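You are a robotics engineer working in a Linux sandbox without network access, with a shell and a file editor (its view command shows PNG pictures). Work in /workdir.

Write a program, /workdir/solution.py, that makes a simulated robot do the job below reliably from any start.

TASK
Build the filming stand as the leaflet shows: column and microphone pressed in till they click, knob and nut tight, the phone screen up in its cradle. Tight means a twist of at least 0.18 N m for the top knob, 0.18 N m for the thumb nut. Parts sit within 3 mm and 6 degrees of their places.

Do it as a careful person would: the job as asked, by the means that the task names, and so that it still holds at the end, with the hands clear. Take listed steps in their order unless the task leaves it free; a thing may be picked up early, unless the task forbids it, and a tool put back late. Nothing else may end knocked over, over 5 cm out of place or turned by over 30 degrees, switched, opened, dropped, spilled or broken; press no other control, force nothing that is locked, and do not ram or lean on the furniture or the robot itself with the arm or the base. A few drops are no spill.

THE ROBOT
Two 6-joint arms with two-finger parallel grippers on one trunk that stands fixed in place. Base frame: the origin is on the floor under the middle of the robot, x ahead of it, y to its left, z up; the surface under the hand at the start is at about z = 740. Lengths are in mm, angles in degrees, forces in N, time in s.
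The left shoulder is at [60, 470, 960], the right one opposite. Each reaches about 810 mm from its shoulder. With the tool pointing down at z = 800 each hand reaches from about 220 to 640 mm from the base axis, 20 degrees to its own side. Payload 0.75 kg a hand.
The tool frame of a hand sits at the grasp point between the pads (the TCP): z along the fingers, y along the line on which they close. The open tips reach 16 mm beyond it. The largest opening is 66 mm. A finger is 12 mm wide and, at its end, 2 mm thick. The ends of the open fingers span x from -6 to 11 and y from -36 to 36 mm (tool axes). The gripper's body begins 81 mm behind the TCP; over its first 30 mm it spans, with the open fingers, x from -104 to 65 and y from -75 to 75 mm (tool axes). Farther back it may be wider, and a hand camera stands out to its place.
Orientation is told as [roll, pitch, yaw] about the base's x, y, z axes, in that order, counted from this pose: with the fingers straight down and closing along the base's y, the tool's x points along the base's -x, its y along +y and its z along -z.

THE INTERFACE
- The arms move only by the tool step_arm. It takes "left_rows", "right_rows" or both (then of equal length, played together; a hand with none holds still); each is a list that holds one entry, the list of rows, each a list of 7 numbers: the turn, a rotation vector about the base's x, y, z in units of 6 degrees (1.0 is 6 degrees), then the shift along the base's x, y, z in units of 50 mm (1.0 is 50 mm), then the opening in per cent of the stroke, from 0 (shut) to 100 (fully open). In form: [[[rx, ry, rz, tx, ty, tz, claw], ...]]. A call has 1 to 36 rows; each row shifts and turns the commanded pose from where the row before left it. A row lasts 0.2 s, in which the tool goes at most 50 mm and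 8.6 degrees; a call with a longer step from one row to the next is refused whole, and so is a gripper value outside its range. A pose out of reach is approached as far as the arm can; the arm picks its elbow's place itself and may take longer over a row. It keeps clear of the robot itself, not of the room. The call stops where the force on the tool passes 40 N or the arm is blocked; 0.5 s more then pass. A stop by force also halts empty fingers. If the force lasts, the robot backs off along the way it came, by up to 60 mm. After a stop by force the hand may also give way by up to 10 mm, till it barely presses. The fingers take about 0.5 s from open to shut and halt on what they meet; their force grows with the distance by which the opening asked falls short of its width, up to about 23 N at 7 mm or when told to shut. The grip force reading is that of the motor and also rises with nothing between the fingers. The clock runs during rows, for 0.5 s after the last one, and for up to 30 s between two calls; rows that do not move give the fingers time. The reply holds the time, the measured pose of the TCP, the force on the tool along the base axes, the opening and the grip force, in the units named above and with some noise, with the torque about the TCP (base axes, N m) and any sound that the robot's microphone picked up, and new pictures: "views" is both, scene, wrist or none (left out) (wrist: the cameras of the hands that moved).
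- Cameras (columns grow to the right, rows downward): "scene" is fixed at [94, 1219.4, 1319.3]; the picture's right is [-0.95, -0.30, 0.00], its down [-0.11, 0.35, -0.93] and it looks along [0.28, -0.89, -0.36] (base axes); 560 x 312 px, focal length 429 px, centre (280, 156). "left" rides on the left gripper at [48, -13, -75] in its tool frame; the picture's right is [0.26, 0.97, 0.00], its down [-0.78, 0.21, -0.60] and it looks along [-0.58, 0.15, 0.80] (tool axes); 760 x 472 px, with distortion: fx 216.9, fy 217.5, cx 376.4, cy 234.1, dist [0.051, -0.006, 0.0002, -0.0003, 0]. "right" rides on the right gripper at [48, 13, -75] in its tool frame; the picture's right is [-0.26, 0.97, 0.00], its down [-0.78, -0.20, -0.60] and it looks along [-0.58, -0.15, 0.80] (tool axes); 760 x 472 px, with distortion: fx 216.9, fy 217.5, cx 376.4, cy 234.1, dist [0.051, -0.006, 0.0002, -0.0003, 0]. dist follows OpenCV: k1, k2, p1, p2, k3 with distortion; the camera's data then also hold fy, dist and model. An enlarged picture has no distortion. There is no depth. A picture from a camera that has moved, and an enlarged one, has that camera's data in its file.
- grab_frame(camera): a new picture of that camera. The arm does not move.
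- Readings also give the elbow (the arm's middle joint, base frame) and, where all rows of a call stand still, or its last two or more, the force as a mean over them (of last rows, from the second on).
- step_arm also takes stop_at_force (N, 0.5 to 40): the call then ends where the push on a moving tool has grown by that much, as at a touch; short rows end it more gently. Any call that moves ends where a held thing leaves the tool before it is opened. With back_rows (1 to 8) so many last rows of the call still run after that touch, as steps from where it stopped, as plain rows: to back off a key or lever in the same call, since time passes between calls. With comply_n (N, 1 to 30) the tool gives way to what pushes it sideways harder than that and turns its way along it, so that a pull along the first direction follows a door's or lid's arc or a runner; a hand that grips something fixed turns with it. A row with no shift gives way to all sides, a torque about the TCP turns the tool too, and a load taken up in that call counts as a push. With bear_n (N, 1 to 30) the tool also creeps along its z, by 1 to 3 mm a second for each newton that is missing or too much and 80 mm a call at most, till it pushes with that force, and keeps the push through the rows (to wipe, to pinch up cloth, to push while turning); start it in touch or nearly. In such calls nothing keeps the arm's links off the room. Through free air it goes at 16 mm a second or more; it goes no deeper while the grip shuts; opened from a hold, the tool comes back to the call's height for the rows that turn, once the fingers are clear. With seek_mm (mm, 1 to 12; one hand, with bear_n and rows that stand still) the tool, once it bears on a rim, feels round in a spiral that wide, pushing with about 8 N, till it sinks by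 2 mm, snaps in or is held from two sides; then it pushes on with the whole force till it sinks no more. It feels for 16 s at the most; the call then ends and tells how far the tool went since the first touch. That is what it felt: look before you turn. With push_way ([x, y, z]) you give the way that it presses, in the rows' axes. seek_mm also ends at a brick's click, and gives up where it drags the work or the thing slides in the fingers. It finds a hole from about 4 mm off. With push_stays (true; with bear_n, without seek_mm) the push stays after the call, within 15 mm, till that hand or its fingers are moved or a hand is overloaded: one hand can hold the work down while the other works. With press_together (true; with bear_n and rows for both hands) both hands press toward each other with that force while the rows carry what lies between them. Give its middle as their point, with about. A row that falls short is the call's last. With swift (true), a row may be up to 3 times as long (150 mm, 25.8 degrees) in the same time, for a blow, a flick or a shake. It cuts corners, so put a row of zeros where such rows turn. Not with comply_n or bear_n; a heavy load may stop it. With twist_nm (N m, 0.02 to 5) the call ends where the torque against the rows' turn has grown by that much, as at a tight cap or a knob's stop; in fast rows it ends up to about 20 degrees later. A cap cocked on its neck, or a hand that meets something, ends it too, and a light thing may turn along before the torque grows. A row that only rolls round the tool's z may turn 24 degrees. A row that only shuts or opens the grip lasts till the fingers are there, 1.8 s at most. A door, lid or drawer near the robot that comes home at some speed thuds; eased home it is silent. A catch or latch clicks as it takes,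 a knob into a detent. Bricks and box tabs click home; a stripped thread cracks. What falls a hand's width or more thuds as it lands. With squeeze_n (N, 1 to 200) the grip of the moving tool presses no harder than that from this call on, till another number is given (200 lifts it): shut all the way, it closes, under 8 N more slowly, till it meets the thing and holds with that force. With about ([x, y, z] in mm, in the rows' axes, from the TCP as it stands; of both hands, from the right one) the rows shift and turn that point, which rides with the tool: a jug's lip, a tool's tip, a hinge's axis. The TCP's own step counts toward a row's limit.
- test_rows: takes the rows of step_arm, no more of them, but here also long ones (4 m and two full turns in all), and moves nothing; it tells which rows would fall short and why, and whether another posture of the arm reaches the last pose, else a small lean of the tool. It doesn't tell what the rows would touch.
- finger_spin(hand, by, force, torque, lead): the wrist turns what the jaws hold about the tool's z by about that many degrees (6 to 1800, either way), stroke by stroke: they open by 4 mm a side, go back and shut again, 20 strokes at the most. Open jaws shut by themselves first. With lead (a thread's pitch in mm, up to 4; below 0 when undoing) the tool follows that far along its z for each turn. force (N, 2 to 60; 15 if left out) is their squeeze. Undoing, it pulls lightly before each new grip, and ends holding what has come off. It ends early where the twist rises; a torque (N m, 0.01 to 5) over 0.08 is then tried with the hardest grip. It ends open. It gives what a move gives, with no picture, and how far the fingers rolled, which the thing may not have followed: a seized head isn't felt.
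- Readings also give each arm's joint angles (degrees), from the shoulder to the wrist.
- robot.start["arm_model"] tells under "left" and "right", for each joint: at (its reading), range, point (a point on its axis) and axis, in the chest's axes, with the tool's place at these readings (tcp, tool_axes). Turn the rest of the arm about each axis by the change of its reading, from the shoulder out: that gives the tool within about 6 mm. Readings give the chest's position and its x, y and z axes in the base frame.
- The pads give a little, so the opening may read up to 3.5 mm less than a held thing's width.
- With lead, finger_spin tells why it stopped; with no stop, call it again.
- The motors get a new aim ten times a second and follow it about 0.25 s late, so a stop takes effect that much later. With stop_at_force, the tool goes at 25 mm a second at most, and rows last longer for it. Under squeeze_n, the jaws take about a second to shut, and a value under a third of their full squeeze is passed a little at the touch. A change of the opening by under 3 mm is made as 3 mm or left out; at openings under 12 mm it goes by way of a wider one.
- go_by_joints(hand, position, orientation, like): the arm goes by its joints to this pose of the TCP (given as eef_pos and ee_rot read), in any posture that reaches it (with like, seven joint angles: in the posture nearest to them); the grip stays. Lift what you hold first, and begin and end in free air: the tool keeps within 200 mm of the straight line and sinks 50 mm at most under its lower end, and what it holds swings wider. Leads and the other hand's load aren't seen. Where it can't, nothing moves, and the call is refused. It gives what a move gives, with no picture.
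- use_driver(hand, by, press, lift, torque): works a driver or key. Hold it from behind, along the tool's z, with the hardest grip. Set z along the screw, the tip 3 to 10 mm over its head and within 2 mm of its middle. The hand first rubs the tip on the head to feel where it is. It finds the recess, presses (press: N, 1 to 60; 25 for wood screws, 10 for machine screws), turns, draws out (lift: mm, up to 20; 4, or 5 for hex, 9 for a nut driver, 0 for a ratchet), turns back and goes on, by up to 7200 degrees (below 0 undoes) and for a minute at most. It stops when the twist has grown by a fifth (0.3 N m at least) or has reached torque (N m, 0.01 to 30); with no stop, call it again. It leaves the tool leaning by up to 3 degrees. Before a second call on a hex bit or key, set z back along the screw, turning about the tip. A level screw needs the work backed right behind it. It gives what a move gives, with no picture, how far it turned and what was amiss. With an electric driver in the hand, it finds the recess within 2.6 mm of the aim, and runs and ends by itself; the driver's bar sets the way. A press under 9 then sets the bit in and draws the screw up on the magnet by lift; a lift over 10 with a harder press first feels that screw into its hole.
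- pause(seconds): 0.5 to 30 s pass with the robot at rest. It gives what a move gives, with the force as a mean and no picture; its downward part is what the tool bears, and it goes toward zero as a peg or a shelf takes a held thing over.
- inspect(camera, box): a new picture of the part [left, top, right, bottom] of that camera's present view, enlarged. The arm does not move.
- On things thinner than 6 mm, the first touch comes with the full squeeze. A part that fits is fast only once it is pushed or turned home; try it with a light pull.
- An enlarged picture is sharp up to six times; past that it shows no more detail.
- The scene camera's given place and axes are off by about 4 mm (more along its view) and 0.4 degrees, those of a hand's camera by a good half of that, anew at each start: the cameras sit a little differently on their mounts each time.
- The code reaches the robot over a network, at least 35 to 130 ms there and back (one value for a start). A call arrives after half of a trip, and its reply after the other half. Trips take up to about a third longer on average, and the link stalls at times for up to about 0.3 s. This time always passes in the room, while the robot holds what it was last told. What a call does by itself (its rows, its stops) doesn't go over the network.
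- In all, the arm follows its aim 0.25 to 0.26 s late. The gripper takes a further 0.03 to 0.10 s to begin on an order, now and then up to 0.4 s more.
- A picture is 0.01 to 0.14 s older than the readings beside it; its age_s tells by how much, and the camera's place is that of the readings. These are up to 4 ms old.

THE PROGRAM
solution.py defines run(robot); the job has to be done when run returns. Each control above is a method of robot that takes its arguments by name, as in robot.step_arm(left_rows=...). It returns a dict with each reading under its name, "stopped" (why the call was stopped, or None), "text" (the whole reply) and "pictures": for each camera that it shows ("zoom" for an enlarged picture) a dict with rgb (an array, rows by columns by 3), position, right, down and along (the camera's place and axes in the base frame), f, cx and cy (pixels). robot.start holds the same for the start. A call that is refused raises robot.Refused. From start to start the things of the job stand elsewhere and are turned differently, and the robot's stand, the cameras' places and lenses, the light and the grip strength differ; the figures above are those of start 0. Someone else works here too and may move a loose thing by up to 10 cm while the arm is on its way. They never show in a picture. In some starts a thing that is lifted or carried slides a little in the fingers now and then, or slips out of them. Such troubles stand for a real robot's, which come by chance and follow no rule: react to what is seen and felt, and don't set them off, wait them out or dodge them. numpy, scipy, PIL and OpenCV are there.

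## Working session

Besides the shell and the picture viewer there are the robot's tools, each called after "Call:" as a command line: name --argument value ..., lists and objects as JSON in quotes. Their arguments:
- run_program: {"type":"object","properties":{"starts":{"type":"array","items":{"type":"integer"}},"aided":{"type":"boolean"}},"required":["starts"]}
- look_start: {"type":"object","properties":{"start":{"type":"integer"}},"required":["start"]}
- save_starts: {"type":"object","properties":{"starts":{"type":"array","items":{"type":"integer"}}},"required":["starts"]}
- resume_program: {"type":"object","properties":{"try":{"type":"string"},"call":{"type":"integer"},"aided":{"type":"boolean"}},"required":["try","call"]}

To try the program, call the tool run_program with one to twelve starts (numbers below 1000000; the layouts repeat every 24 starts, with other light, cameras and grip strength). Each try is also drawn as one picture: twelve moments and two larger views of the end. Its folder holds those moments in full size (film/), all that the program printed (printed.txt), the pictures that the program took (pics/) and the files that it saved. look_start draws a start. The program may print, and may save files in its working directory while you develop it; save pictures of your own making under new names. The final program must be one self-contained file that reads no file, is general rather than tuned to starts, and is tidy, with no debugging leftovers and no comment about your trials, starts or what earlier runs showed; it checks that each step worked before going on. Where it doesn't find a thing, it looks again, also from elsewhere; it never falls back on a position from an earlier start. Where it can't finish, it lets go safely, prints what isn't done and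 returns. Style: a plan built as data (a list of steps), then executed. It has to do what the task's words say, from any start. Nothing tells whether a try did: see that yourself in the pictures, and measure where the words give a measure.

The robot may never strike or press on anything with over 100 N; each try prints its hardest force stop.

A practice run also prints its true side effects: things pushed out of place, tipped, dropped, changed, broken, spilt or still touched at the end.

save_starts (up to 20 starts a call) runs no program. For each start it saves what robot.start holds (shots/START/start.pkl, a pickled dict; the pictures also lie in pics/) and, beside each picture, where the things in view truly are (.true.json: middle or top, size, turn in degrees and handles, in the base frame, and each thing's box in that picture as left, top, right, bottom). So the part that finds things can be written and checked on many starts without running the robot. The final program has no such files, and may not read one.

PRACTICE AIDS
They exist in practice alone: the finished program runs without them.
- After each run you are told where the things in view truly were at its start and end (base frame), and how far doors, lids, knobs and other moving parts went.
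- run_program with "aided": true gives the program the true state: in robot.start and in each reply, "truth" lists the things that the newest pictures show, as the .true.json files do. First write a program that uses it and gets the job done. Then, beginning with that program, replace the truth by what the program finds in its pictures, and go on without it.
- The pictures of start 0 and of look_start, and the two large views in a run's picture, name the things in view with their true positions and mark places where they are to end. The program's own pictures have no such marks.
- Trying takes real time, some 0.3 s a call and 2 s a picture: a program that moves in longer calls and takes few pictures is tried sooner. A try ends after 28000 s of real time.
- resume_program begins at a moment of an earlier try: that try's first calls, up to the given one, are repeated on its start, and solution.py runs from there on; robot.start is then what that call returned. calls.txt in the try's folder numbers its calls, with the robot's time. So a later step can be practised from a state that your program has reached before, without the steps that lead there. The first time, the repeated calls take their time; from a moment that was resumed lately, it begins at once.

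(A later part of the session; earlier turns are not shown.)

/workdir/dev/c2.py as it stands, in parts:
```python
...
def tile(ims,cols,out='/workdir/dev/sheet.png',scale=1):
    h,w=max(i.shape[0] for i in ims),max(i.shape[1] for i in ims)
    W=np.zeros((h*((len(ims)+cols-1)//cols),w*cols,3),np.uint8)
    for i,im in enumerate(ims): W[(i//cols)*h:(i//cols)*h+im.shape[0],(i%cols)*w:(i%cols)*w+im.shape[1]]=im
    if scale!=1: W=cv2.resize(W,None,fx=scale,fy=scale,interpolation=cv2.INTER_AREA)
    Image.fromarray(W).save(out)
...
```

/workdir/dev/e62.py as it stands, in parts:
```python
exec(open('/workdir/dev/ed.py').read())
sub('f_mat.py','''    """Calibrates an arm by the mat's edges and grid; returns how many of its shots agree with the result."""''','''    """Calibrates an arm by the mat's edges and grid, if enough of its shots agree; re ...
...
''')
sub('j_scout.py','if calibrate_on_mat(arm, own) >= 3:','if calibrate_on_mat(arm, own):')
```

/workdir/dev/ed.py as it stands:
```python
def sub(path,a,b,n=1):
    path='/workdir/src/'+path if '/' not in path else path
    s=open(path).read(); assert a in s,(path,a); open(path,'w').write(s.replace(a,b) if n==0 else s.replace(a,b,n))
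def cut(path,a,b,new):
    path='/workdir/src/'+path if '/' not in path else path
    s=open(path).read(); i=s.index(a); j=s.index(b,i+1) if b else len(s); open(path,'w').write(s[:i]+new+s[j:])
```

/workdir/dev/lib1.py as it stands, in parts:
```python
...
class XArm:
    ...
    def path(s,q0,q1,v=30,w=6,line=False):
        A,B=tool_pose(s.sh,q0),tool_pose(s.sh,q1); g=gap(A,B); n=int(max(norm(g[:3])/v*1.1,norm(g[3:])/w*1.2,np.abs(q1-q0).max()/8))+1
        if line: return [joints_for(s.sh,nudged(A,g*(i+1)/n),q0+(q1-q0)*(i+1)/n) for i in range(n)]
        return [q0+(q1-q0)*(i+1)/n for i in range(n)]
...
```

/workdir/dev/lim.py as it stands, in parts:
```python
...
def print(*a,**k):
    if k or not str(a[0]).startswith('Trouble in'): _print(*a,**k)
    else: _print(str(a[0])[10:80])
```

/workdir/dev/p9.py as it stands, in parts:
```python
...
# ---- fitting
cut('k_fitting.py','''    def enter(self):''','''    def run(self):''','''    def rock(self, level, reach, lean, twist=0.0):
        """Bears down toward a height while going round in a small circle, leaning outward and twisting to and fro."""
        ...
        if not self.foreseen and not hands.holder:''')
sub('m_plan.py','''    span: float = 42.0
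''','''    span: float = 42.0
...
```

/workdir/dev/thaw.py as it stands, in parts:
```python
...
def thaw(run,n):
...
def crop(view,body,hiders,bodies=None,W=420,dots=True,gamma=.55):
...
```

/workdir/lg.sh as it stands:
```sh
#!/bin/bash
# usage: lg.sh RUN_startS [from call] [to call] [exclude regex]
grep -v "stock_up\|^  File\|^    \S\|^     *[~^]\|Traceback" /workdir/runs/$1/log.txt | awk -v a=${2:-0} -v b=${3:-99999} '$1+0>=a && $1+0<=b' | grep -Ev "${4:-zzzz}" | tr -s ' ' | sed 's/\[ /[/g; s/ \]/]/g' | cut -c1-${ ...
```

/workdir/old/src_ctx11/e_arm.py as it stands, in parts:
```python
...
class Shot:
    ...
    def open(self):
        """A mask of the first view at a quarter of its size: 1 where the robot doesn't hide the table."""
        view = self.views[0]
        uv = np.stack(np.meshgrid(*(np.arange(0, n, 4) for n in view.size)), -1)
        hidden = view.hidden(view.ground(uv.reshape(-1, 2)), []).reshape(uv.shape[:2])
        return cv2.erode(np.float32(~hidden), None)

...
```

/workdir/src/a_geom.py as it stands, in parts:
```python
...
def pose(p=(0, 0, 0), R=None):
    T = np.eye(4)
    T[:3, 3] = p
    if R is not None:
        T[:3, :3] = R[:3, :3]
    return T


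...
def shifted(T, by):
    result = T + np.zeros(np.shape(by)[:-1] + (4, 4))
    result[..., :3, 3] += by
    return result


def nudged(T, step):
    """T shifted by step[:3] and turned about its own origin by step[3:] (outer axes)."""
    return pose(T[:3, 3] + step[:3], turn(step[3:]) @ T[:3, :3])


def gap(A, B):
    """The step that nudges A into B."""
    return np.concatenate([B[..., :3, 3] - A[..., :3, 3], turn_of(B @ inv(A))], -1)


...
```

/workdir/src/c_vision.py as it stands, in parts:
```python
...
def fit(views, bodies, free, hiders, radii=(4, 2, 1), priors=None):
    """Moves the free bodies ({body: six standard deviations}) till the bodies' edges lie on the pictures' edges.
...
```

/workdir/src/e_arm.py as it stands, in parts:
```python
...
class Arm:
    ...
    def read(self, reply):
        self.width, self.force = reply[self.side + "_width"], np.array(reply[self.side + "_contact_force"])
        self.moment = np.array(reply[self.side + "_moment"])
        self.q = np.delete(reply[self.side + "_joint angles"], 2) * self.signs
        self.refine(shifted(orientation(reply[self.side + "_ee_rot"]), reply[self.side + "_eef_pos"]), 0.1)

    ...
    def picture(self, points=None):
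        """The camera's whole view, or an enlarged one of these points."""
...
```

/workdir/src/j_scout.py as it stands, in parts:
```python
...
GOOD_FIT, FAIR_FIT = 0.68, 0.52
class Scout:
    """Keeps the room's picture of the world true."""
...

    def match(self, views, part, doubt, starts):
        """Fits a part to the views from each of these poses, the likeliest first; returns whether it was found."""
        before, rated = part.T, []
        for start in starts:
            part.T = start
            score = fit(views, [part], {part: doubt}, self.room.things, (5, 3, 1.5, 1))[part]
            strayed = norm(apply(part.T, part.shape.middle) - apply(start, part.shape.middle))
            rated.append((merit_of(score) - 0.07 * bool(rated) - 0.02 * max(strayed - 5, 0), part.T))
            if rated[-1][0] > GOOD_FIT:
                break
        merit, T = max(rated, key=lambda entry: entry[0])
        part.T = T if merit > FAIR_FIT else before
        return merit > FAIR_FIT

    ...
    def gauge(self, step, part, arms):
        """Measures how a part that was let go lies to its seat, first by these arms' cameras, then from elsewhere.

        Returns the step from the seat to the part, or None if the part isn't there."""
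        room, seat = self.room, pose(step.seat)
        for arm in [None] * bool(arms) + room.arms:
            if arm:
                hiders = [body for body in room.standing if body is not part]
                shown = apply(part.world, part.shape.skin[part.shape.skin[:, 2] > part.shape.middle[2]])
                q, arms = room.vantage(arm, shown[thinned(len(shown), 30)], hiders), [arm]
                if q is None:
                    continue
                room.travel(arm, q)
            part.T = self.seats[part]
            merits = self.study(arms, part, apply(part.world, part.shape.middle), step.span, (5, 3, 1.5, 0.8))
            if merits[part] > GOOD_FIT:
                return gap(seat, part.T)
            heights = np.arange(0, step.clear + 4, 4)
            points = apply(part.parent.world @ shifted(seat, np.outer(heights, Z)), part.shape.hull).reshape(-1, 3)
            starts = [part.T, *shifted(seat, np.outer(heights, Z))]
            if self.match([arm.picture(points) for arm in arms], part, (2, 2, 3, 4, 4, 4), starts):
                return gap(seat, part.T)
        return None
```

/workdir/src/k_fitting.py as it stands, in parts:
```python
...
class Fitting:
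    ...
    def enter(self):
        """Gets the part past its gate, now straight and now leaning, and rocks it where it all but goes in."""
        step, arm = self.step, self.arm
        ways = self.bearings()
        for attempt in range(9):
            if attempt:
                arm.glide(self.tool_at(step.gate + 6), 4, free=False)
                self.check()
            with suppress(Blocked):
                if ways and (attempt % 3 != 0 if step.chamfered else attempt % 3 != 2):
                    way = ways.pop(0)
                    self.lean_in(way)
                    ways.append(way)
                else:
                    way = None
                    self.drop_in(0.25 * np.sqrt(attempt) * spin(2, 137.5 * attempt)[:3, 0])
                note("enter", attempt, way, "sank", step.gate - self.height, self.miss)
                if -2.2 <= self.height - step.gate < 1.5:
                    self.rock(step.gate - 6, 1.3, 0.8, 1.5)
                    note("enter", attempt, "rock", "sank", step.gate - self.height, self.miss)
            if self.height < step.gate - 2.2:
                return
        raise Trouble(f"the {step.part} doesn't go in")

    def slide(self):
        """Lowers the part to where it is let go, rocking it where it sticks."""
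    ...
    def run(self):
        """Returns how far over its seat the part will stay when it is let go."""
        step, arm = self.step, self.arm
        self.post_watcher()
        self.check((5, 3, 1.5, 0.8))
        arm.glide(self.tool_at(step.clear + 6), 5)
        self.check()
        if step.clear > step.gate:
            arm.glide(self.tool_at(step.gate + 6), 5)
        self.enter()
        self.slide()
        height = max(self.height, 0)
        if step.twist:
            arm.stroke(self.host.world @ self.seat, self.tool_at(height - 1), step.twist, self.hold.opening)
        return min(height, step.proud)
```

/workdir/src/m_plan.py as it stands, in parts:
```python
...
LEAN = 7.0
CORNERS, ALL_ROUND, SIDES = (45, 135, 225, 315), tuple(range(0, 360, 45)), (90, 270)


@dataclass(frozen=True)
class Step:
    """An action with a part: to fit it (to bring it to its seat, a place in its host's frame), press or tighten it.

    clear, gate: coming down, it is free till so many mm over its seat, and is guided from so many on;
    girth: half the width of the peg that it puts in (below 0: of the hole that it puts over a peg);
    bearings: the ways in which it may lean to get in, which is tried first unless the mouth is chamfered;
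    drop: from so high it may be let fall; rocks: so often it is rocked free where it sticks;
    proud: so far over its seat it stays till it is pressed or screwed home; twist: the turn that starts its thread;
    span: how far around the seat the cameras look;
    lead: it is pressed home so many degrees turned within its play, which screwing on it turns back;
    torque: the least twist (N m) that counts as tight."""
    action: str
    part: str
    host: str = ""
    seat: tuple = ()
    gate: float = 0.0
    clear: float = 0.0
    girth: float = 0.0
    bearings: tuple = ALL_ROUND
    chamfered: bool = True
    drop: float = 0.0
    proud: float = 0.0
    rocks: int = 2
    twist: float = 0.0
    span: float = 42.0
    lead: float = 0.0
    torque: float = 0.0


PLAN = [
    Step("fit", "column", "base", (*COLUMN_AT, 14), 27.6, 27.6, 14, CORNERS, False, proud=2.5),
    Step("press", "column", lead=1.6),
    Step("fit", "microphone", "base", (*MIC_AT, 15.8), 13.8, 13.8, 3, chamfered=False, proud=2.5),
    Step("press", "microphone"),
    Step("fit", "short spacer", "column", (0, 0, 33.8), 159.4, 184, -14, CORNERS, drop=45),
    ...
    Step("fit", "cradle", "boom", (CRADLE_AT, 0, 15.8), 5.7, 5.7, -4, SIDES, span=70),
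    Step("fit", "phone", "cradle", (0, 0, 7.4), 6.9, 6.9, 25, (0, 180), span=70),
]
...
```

View /workdir/dev/sheet.png

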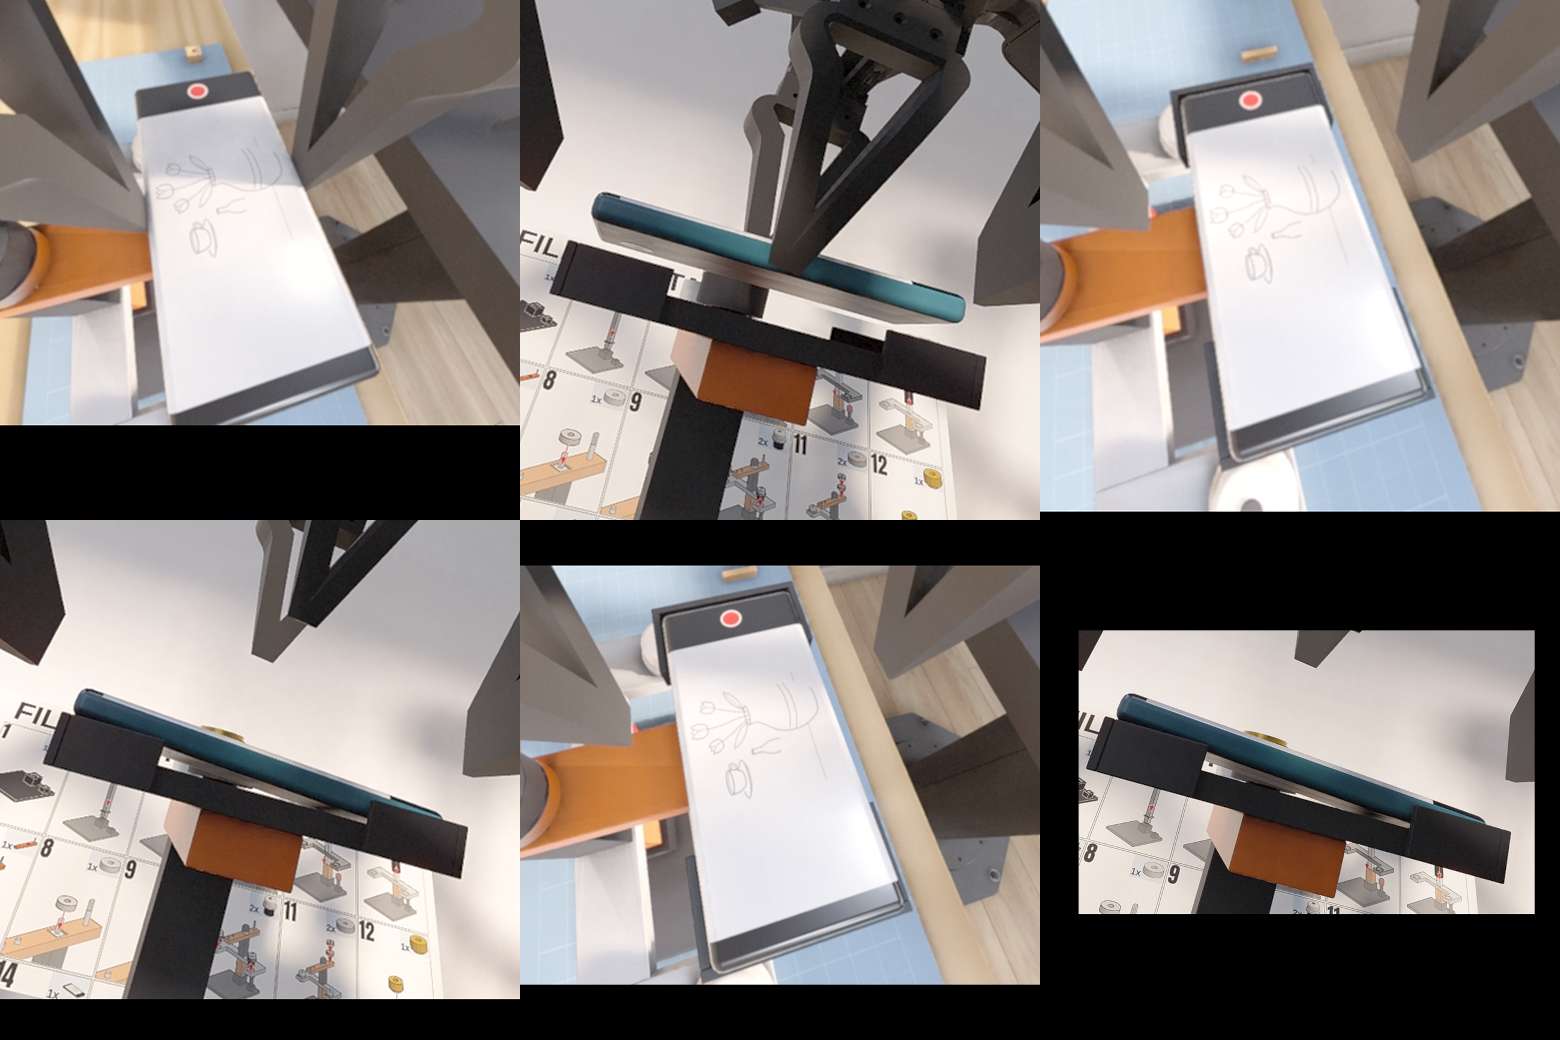

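```bash
cd /workdir && cat > dev/x61.py <<'E'
import glob,re,numpy as np,collections
np.set_printoptions(precision=2,suppress=True,linewidth=200)
G=collections.defaultdict(list); S=collections.defaultdict(list); L=collections.defaultdict(list)
vec=lambda t:np.array([float(x) for x in re.findall(r'-?\d+\.?\d*(?:e-?\d+)?',t[t.rindex('[')+1:t.rindex(']')])])
for f in sorted(glob.glob('/workdir/runs/03[678]_*/log.txt')+glob.glob('/workdir/runs/04*_*/log.txt')):
    run=f.split('/')[-2]; ent=sl=None
    for l in open(f):
        if ' enter ' in l and 'sank' in l: ent=vec(l); sl=None
        if ' slide ' in l and '[' in l: sl=vec(l)
        m=re.search(r'GAUGE ([a-z ]+) \[',l)
        if m and ent is not None:
            G[m[1]].append((run,vec(l),ent,ent if sl is None else sl))
P=lambda a:np.percentile(a,[0,10,50,90,100])
for k,v in G.items():
    g=np.array([x[1] for x in v]); e=np.array([x[2] for x in v]); s=np.array([x[3] for x in v])
    print(k,len(v),'\n  gauge z',P(g[:,2]),'xy',P(np.hypot(*g[:,:2].T)),'tilt',P(np.abs(g[:,3:5]).max(1)),'\n  entered at',P(e[:,2]),'let go at',P(s[:,2]))
    o=np.argsort(-g[:,2])[:2]; print('   ',[(v[i][0],g[i]) for i in o])
print([(x[0][4:],float(x[2][2]),float(x[3][2])) for x in G['phone']])
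print([(x[0][4:],float(x[2][2]),float(x[3][2])) for x in G['cradle']])
E
python3 dev/x61.py
```

```text
column 42 
  gauge z [1.12 1.33 2.08 2.5  2.9 ] xy [0.01 0.02 0.08 0.43 0.6 ] tilt [0.04 0.08 0.32 0.63 1.22] 
  entered at [16.55 19.8  22.28 24.14 24.58] let go at [1.02 1.28 2.41 3.37 6.32]
    [('045_start500047', array([-0.13, -0.09,  2.9 ,  0.3 ,  0.22, -0.48])), ('036_start999989', array([ 0.43, -0.05,  2.65,  0.16,  0.1 , -1.19]))]
microphone 40 
  gauge z [1.05 1.4  1.62 2.03 2.4 ] xy [0.01 0.09 0.26 0.44 0.72] tilt [0.04 0.12 0.28 0.41 0.49] 
  entered at [ 3.49  4.96  7.27  8.8  10.13] let go at [0.96 1.27 1.97 2.79 3.49]
    [('037_start343', array([-0.25,  0.17,  2.4 ,  0.2 ,  0.22,  0.  ])), ('045_start500047', array([0.04, 0.15, 2.19, 0.32, 0.02, 0.  ]))]
short spacer 40 
  gauge z [-0.76 -0.62 -0.25  0.47  0.78] xy [0.06 0.11 0.37 0.7  0.8 ] tilt [0.08 0.16 0.38 0.57 0.86] 
  entered at [150.24 152.41 154.19 156.03 157.12] let go at [-0.92 -0.    0.59 43.21 87.58]
    [('036_start333', array([ 0.17,  0.28,  0.78, -0.12,  0.  , -0.23])), ('038_start374', array([ 0.48,  0.29,  0.62, -0.04, -0.39, -0.07]))]
yoke 39 
  gauge z [-0.29 -0.11  0.37  0.92  1.17] xy [0.02 0.19 0.33 0.54 0.79] tilt [0.05 0.08 0.26 0.49 1.04] 
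  entered at [ 91.85  95.02  98.26 100.39 101.95] let go at [-1.28  0.06  0.8   2.44  5.66]
    [('037_start348', array([ 0.45,  0.25,  1.17,  0.12, -0.37, -0.26])), ('037_start341', array([ 0.18, -0.11,  1.01,  0.05, -0.19, -0.37]))]
long spacer 39 
  gauge z [-0.15 -0.06  0.1   0.31  0.54] xy [0.03 0.11 0.23 0.45 0.53] tilt [0.03 0.07 0.17 0.29 0.44] 
  entered at [77.99 80.73 82.96 85.18 85.81] let go at [-0.06  0.17  0.64  0.98 49.24]
    [('045_start500008', array([0.04, 0.1 , 0.54, 0.16, 0.11, 1.06])), ('036_start325', array([ 0.06,  0.12,  0.39,  0.17,  0.  , -0.87]))]
boom 39 
  gauge z [0.22 0.35 1.1  1.42 1.66] xy [0.04 0.09 0.23 0.44 0.49] tilt [0.37 0.77 2.73 3.23 3.52] 
  entered at [ 4.29  5.57  7.95 10.15 11.15] let go at [-0.55 -0.35  0.31  1.19  4.84]
    [('038_start369', array([ 0.03,  0.2 ,  1.66,  0.36, -2.94,  0.12])), ('037_start358', array([-0.08,  0.01,  1.6 , -0.12, -3.52,  0.4 ]))]
washer 39 
  gauge z [0.08 0.29 1.04 1.31 1.38] xy [0.05 0.15 0.42 0.62 0.71] tilt [0.12 0.74 1.48 1.74 1.83] 
  entered at [11.48 14.83 16.76 17.84 18.8 ] let go at [-0.96 -0.16  0.64  7.74  9.7 ]
    [('036_start334', array([ 0.46,  0.27,  1.38,  0.03, -1.83,  0.  ])), ('038_start374', array([-0.44,  0.09,  1.37,  0.13, -1.48,  0.  ]))]
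knob 43 
  gauge z [5.67 6.67 7.   7.33 7.65] xy [0.08 0.21 0.48 0.62 0.83] tilt [0.16 0.47 1.31 1.64 1.77] 
  entered at [ 6.71  7.41  8.05  9.33 10.45] let go at [6.71 7.41 8.01 9.11 9.79]
    [('036_start321', array([0.08, 0.2 , 7.65, 0.12, 0.65, 0.  ])), ('037_start348', array([ 0.41,  0.15,  7.55, -0.01,  1.09, -0.  ]))]
lamp 78 
  gauge z [-0.13  0.16  0.25  0.32  0.38] xy [0.04 0.11 0.23 0.61 0.83] tilt [0.03 0.06 0.14 0.27 0.36] 
  entered at [12.44 14.79 17.18 20.02 21.47] let go at [-0.51 -0.05  0.46  0.99 17.06]
    [('045_start500029', array([-0.25, -0.11,  0.38, -0.01,  0.07, -0.  ])), ('038_start361', array([-0.49, -0.43,  0.37, -0.06,  0.04,  0.  ]))]
weight 78 
  gauge z [0.08 0.27 0.43 0.65 0.72] xy [0.05 0.18 0.43 0.64 0.78] tilt [0.02 0.11 0.27 0.51 0.89] 
  entered at [17.76 19.83 26.27 35.8  37.47] let go at [-0.35  0.04  0.61 26.29 27.84]
    [('045_start500039', array([ 0.21,  0.33,  0.72,  0.02,  0.02, -0.  ])), ('045_start500050', array([-0.22, -0.11,  0.71, -0.12,  0.2 , -0.  ]))]
nut 42 
  gauge z [-6.6   7.61  7.91  8.24  8.75] xy [0.   0.08 0.26 0.44 1.77] tilt [0.02 0.06 0.15 0.32 1.21] 
  entered at [ 7.25  8.14  9.21 11.94 13.85] let go at [ 7.25  8.14  9.21 11.94 13.85]
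    [('045_start500047', array([ 0.01,  0.02,  8.75, -0.04,  0.05,  0.  ])), ('045_start500009', array([ 0.16, -0.11,  8.72,  0.08, -0.12,  0.05]))]
cradle 38 
  gauge z [-0.04  0.12  0.26  0.59  0.81] xy [0.06 0.1  0.29 0.44 0.55] tilt [0.04 0.14 0.23 0.39 0.83] 
  entered at [-0.01  0.06  0.56  1.67  3.38] let go at [-0.14  0.05  0.39  0.76  1.25]
    [('038_start374', array([-0.1 ,  0.34,  0.81, -0.2 , -0.02,  0.03])), ('037_start358', array([-0.29,  0.15,  0.77, -0.83, -0.06, -0.89]))]
phone 38 
  gauge z [-0.31 -0.2   0.06  0.23  1.85] xy [0.07 0.28 0.6  0.94 1.37] tilt [0.16 0.37 0.88 1.08 1.21] 
  entered at [0.2  0.72 1.48 3.22 4.44] let go at [-0.06  0.19  0.81  1.54  3.94]
    [('045_start500008', array([ 0.03,  1.17,  1.85,  0.03, -0.7 , -0.41])), ('036_start999989', array([-0.11,  0.77,  0.29, -0.21, -1.08, -0.64]))]
[('start23', 0.82, 0.82), ('start312', 1.73, 1.69), ('start316', 0.81, 0.81), ('start321', 1.48, 1.4), ('start325', 2.94, -0.06), ('start330', 1.79, 1.53), ('start333', 1.42, -0.06), ('start334', 0.87, 0.87), ('start339', 0.7, 0.7), ('start999989', 1.25, 1.07), ('start340', 4.44, 0.34), ('start341', 1.37, 1.0), ('start342', 1.49, 0.61), ('start343', 0.2, 0.2), ('start344', 0.73, 0.73), ('start346', 1.52, 0.22), ('start347', 0.91, 0.91), ('start349', 1.95, 0.17), ('start353', 1.97, 0.54), ('start354', 0.8, 0.8), ('start358', 4.2, -0.06), ('start360', 3.65, 0.41), ('start361', 2.17, 1.56), ('start362', 1.36, 0.68), ('start363', 0.35, 0.35), ('start369', 3.03, 2.83), ('start374', 1.0, 1.0), ('start401', 2.27, 0.74), ('start500001', 1.5, 1.51), ('start500008', 4.06, 3.94), ('start500009', 1.36, 0.33), ('start500013', 1.75, 1.51), ('start500015', 1.13, 0.68), ('start500029', 2.39, 1.0), ('start500036', 1.65, 1.42), ('start500039', 0.44, 0.44), ('start500047',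 1.26, 0.9), ('start500050', 1.53, 0.98)]
[('start23', 0.9, 0.9), ('start312', 0.1, 0.1), ('start316', 0.76, 0.76), ('start321', 0.64, 0.64), ('start325', 0.59, 0.59), ('start330', 0.5, 0.5), ('start333', 0.52, 0.52), ('start334', 1.78, 0.05), ('start339', 0.54, 0.54), ('start999989', 1.66, 0.73), ('start340', 1.01, -0.14), ('start341', 1.66, 0.3), ('start342', 0.06, 0.06), ('start343', 1.32, 1.25), ('start344', 0.63, 0.63), ('start346', 3.38, 0.11), ('start347', 0.13, 0.13), ('start349', 1.59, 0.39), ('start353', 0.54, 0.54), ('start354', 0.76, 0.76), ('start358', 0.05, 0.05), ('start360', 0.38, 0.38), ('start361', 0.5, 0.5), ('start362', 1.62, 0.54), ('start363', 0.39, 0.39), ('start369', -0.01, -0.01), ('start374', 0.63, 0.63), ('start401', 1.7, 0.55), ('start500001', 1.08, 0.78), ('start500008', 0.23, 0.23), ('start500009', 0.32, 0.32), ('start500013', 1.82, 0.19), ('start500015', 0.1, 0.1), ('start500029', 0.31, 0.31), ('start500036', 0.04, 0.04), ('start500039', 0.6, 0.6), ('start500047', -0.0, -0.0), ('start500050', 0.17, 0.17)]
```

```bash
cd /workdir && W=420 ./lg.sh 045_start500008 1293 1295; cat > dev/x62.py <<'E'
exec(open('/workdir/dev/thaw.py').read())
run='045_start500008'; ims=[]
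d=thaw(run,123); ph=d['bodies'][0]; T0=ph.T.copy(); seat=pose((0,0,7.4)); print(len(d['views']),gap(seat,T0),d['free'],d['radii'])
for st in (T0,seat,nudged(seat,np.array([0,1,3.4,3.4,0,0])),nudged(seat,np.array([0,-1,3.4,-3.4,0,0]))):
    ph.T=st; r=fit(d['views'],[ph],d['free'],d['hiders'],d['radii']); print(gap(seat,st),'->',gap(seat,ph.T),r[ph])
    ims+=[crop(v,ph,d['hiders'],bodies=[ph,ph.parent],W=380) for v in d['views']]
tile(ims,4)
E
python3 dev/x62.py
```

```text
1293 2331 fit122 study column 0.82/28 short 0.83/10 yoke 0.81/142 long s 0.98/122 boom 0.92/273 washer 0.91/80 knob 0.60/102 lamp 0.74/17 lamp 0.83/96 weight 0.83/121 weight 0.84/87 nut 0.75/39 cradle 0.77/507 phone 0.67/314 | phone[0.3 1.2 1.6 -0.2 -0.8 -0.3] knob[-0. 0.1 0.3 -0.1 -0.7 -0.] nut[-0.1 0.6 0.8 -0.1 0.1 -0.]
1295 2331 fit123 gauge x1 phone 0.74/489 | 
1295 2331 GAUGE phone [0.03 1.17 1.85 0.03 -0.7 -0.41]
1295 2331 STATE 19
2 [ 0.27  1.22  1.57 -0.21 -0.83 -0.29] {<__main__.Body object at 0x7fa13eabe830>: (2, 2, 3, 4, 4, 4)} (5, 3, 1.5, 1)
[ 0.27  1.22  1.57 -0.21 -0.83 -0.29] -> [ 0.03  1.17  1.85  0.03 -0.7  -0.41] (0.7462006079027356, 491)
[0. 0. 0. 0. 0. 0.] -> [ 0.08  1.19  1.61 -0.1  -1.18 -0.41] (0.7246596066565809, 479)
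[0.  1.  3.4 3.4 0.  0. ] -> [-0.35  1.15  3.56  3.66 -0.71  0.06] (0.9046153846153846, 588)
[ 0.  -1.   3.4 -3.4  0.   0. ] -> [ 0.02  1.17  1.89  0.04 -0.63 -0.4 ] (0.753030303030303, 497)
```

View /workdir/dev/sheet.png

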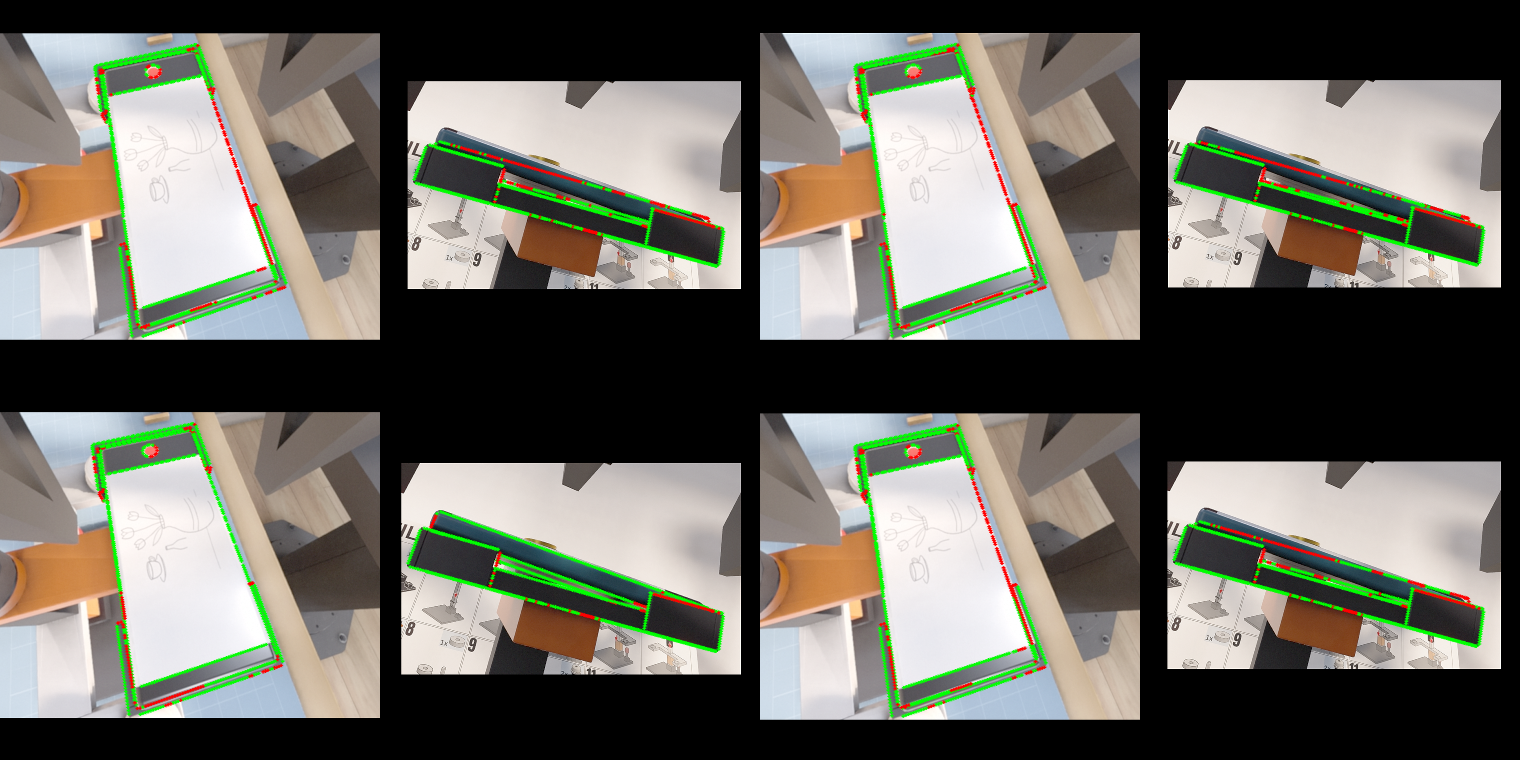

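```bash
cd /workdir && cat > dev/e63.py <<'E'
exec(open('/workdir/dev/ed.py').read())
sub('j_scout.py','''    def match(self, views, part, doubt, starts):
        """Fits a part to the views from each of these poses, the likeliest first; returns whether it was found."""
''','''    def match(self, views, part, doubt, starts, enough=GOOD_FIT):
        """Fits a part to the views from these poses, the likeliest first, till a fit is good enough.

        Returns whether it was found."""
''')
sub('j_scout.py','''            if rated[-1][0] > GOOD_FIT:
                break''','''            if rated[-1][0] > enough:
                break''')
sub('j_scout.py','''            if merits[part] > GOOD_FIT:
                return gap(seat, part.T)
''','''            enough = 1 if step.perches else GOOD_FIT
            if merits[part] > enough:
                return gap(seat, part.T)
''')
sub('j_scout.py','''            starts = [part.T, *shifted(seat, np.outer(heights, Z))]
            if self.match([arm.picture(points) for arm in arms], part, (2, 2, 3, 4, 4, 4), starts):
''','''            starts = [part.T, *shifted(seat, np.outer(heights, Z))]
            starts += [nudged(seat, np.array(perch)) for perch in step.perches]
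            if self.match([arm.picture(points) for arm in arms], part, (2, 2, 3, 4, 4, 4), starts, enough):
''')
sub('m_plan.py','''    span: how far around the seat the cameras look;
''','''    span: how far around the seat the cameras look; perches: steps from its seat to where it may stay on the rim;
''')
sub('m_plan.py','''    span: float = 42.0
''','''    span: float = 42.0
    perches: tuple = ()
''')
sub('m_plan.py','''(0, 180), span=70),''','''(0, 180), span=70, perches=PHONE_PERCHES),''')
sub('m_plan.py','''(90, 270)

''','''(90, 270)
PHONE_PERCHES = ((0, 1, 3.5, 3.5, 0, 0), (0, -1, 3.5, -3.5, 0, 0), (1, 0, 3.5, 0, -7, 0), (-1, 0, 3.5, 0, 7, 0))

''')
sub('k_fitting.py','''        """Gets the part past its gate, now straight and now leaning, and rocks it where it all but goes in."""''','''        """Gets the part past its gate, now straight and now leaning, rocks it where it all but goes in, and lowers it.

        If it then sticks just under the gate, an edge has caught on the rim, and it is lifted for another try."""''')
sub('k_fitting.py','''            if self.height < step.gate - 2.2:
                return
''','''            if self.height < step.gate - 2.2:
                self.slide()
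                if self.height < max(step.gate - 4.5, step.proud + 2.4):
                    return
''')
sub('k_fitting.py','''        self.enter()
        self.slide()
''','''        self.enter()
''')
E
python3 dev/e63.py; cat > dev/x63.py <<'E'
exec(open('/workdir/dev/thaw.py').read())
import re
step=PLAN[-1]; seat=pose(step.seat)
class R: things=[]
for f in sorted(glob.glob('/workdir/runs/03[678]_*/log.txt')+glob.glob('/workdir/runs/04*_*/log.txt')):
    run=f.split('/')[-2]; L=open(f).read().split('\n'); i=[k for k,l in enumerate(L) if 'GAUGE phone' in l]
    if not i: continue
    n=[int(m[1]) for l in L[:i[-1]] if (m:=re.search(r'fit(\d+) ',l))][-1]
    if not os.path.exists(f'/workdir/runs/{run}/fits/{n:03d}.pkl'): continue
    d=thaw(run,n); ph=[b for b in d['bodies'] if b.name=='phone'][0]
    if len(d['bodies'])>1: fit(d['views'],d['bodies'],d['free'],d['hiders'],d['radii'],d['priors'])
    T0=ph.T; R.things=d['hiders']; out=[]
    for views in (d['views'],d['views'][:1],d['views'][1:]):
        ph.T=T0; starts=[T0,*shifted(seat,np.outer(np.arange(0,step.clear+4,4),Z))]+[nudged(seat,np.array(p)) for p in step.perches]
        ok=Scout(None,R()).match(views,ph,(2,2,3,4,4,4),starts,1); out.append((ok,gap(seat,ph.T).round(1)))
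    print(run,len(d['views']),*[f'{int(o)} {g}' for o,g in out],sep='\t',flush=True)
E
OMP_NUM_THREADS=1 python3 dev/x63.py | tr -s ' '
```

```text
036_start23	2	1 [ 0.8 0.2 -0.1 -0.1 -0.8 0. ]	1 [ 0.6 0.2 -0.1 -1. 2. 0.2]	1 [-2.2 0.2 0.5 0.4 -0.6 1.4]
036_start312	2	1 [ 0. -0.5 0. 0. -0.9 0.2]	1 [-0. -0.4 0.8 -1.6 -0.3 0.1]	1 [-0.2 -0.4 0.1 0.1 -0.9 0.2]
036_start316	2	1 [ 0.5 -0.4 0.1 -0.2 -1.1 -0.1]	1 [ 0.3 -0.5 0.7 -0.4 0.8 0. ]	1 [ 0.1 -0.5 0.2 0. -1. 0.5]
036_start321	2	1 [-0.1 0.4 0.2 0.1 -0.9 -0.4]	1 [-0.1 0.6 0.1 0.3 0.2 -0.3]	1 [-1.4 -0.5 0.4 0.1 -0.9 0. ]
036_start325	2	1 [-0.7 -1.4 0. -0.2 -0.5 0.1]	1 [ 6.3 0.3 2.4 -0.1 -4.5 -0.9]	1 [-0.7 -1. 0.2 -0.1 -0.2 0.1]
036_start330	2	1 [ 0.4 0. -0.3 -0.1 -0.5 0.1]	1 [ 0.3 0.2 -0.3 -1.1 1.4 0.2]	1 [-1. 0.4 0.7 0.7 -1.6 2.3]
036_start333	2	1 [ 0.2 -0.2 0.1 0. -0.9 0.1]	1 [ 0.2 -0.3 0. 0.4 0.3 -0. ]	1 [-0.8 0.1 0.3 -0.1 -0.9 -0.5]
036_start334	2	1 [-0.3 -0.7 0.1 -0.1 -0.8 -0.1]	1 [-0.3 -0.5 0.8 -1.6 -0.5 0. ]	1 [-2. -0.9 0.4 0.2 -0.7 0.8]
036_start339	2	1 [ 0.3 -0.7 0. -0.1 -1. 0.1]	1 [ 0.1 -0.8 -0.1 0.3 1.2 -0. ]	1 [-1.9 -0.7 0.4 -0.1 -0.8 0.1]
036_start999989	2	1 [-0.1 0.8 0.3 -0.2 -1.1 -0.7]	1 [ 0.3 1.9 -0.3 0.1 -0. -0. ]	1 [-1.7 -0.3 0.6 0.2 -1.1 0.8]
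037_start340	2	1 [ 0.5 -0. 0.1 -0.1 -1. -0. ]	1 [ 0.6 0.1 -0.2 0.2 0.3 0.1]	1 [-2.2 -0.7 0.7 0.4 -0.7 1.6]
037_start341	2	1 [ 0.4 0.1 0.2 0.1 -1.2 0.1]	1 [ 0.5 0.2 0.2 0.2 -0. 0.2]	1 [-1.7 -0.8 0.7 0.5 -1.1 2.1]
037_start342	2	1 [-0.4 0.6 0.1 0.1 -0.9 0.1]	1 [-0.4 0.8 0. 0.3 0.2 0.3]	1 [-3.5 0.6 0.8 0.1 -0.7 0.4]
037_start343	2	1 [ 0.3 0. 0.1 -0.1 -1.1 -0.1]	1 [ 0.3 0. 0.2 -0.2 0.7 0. ]	1 [-1.6 -0.5 0.5 0. -0.9 0.4]
037_start344	2	1 [ 0.4 -0.6 0. -0.1 -0.8 -0. ]	1 [ 0.4 -0.5 0.1 -0.5 0.2 0.1]	1 [-0.5 -0.5 0.3 -0.1 -0.9 0.3]
037_start346	2	1 [ 0. 0.6 0.1 -0.1 -1. -0. ]	1 [-0. 0.4 0.5 0. 1.9 0.1]	1 [-2.6 -0.2 0.7 0.4 -0.8 2. ]
037_start347	2	1 [ 0.3 0.2 -0.3 -0.1 -0.3 0.1]	1 [-0.3 0.2 1.7 0.1 7. 0.1]	1 [-1.5 -0.5 0.2 -0. -0.2 0.1]
037_start349	2	1 [ 0.2 0.1 -0. 0.2 -0.7 -0.1]	1 [ 0.2 0.7 -0.3 0.4 0.3 0. ]	1 [-1.1 -0.2 0.3 -0. -0.8 -0.6]
037_start353	2	1 [ 0.5 0.4 0.2 0.1 -1.1 0. ]	1 [0.6 0.6 0. 0.4 0. 0.2]	1 [-2.1 -0.5 0.7 0.5 -0.9 1.7]
037_start354	2	1 [ 0.4 0.1 -0.2 -0. -0.5 0.3]	1 [ 0.4 0.3 0.4 -0.4 0.8 0.4]	1 [-2.5 -0. 0.7 0. -0.3 0.6]
037_start358	2	1 [ 0.5 0.8 -0.4 -0.1 -0.1 -0. ]	1 [ 0.5 0.8 -0.1 0.3 0.3 0. ]	1 [ 5.1 -1. -3.9 0.2 8.3 -1.9]
038_start360	2	1 [ 0.1 -0.2 0.1 0. -1. -0.1]	1 [ 0.2 -0. 0.2 0.4 0.5 0.1]	1 [-2.5 -0.9 0.7 0.6 -0.9 2.1]
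038_start361	2	1 [ 0.1 -0.9 0.1 -0.1 -1.1 0.1]	1 [-0. -0.9 -0.1 0.1 0.8 0. ]	1 [-1. -0.5 0.2 -0. -1.1 0.7]
038_start362	2	1 [ 0.4 0.1 0.1 0.1 -1.1 -0.1]	1 [0.4 0.4 0. 0.5 0.3 0.1]	1 [-2.5 -0.6 0.7 0.5 -0.9 1.9]
038_start363	2	1 [ 0.7 0.7 0.3 -0.2 -2. -0.1]	1 [ 0.4 0.7 1.2 -0. 4.3 -0.1]	1 [ 4.4 -1.2 -5.1 0. 10.3 -2.2]
038_start369	2	1 [ 0.3 -1.2 0. 0. -1. 0.1]	1 [ 0.2 -1.3 -0.1 0.2 0.9 0.1]	1 [-1.7 -1. 0.5 0.4 -0.9 2. ]
038_start374	2	1 [ 0.9 -0.2 -0. -0.1 -1.2 0.2]	1 [ 0.9 -0.2 -0.2 0.5 -0.5 0.1]	1 [-1.2 0.1 0.4 -0. -1.1 0.5]
045_start401	2	1 [ 0.3 0.3 0. -0. -0.9 -0.1]	1 [ 0.3 0.3 0.4 -0.5 -0. 0.1]	1 [-2.7 -0.2 0.7 0.4 -0.6 1.8]
045_start500001	2	1 [ 0.1 0. -0.1 0.1 0.2 0.3]	1 [ 0.1 -0.1 0.1 0.7 0.2 0.3]	1 [-1.4 0.3 -0.3 -0.3 -0.8 -1.7]
045_start500008	2	1 [-0.4 1.2 3.6 3.6 -0.7 0.1]	1 [-0.3 1.1 3.7 4.4 -0.6 0.1]	1 [ 4.7 2.1 5.6 3.5 -4. -1.4]
045_start500009	2	1 [ 0.4 0.4 0.3 0.1 -1.3 -0.1]	1 [0.4 0.5 0.3 0.4 0.1 0.1]	1 [-1.8 -0.3 0.7 0.1 -1.2 0.5]
045_start500013	2	1 [-0.4 -0.9 -0.2 -0. -0.4 -0.2]	1 [-0.4 -0.9 -0. 0.3 1.2 -0.2]	1 [-0.8 -1.4 -0.1 0.2 -0.4 0.9]
045_start500015	2	1 [-0.6 -0.3 0.1 -0.1 -0.7 -0.1]	1 [-0.7 -0.2 0.8 0.9 0.9 0.1]	1 [-1.8 -1.2 0.3 0.1 -0.5 0.3]
045_start500029	2	1 [-0.6 -0.7 0.3 0.2 -1. 0.3]	1 [-0.5 0.1 0.3 0. 0.2 0.3]	1 [-1.6 -0.9 0.4 0.2 -0.9 0.9]
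045_start500036	2	1 [-0.5 -0. 0.1 -0. -0.8 -0. ]	1 [-0.5 0.2 0.2 0.5 0.5 0.2]	1 [-1.6 -1. 0.4 0.3 -0.8 1.2]
045_start500039	2	1 [-0.2 0.4 -0. -0.2 -1. -0.1]	1 [-0.3 0.2 0.2 -0.1 0.8 0.1]	1 [-2.7 -0.3 0.5 0.3 -0.9 1.8]
045_start500047	2	1 [ 0.7 0.3 0.1 -0. -1.2 -0. ]	1 [0.5 0.2 1.1 0.2 2. 0.1]	1 [-1.6 -0.1 0.6 0. -0.9 0. ]
045_start500050	2	1 [ 0. 0.2 -0. -0.1 -0.6 -0.1]	1 [-0. 0.3 -0.1 0. 0.4 0. ]	1 [-1.9 -0.6 0.4 0.3 -0.5 1.4]
```

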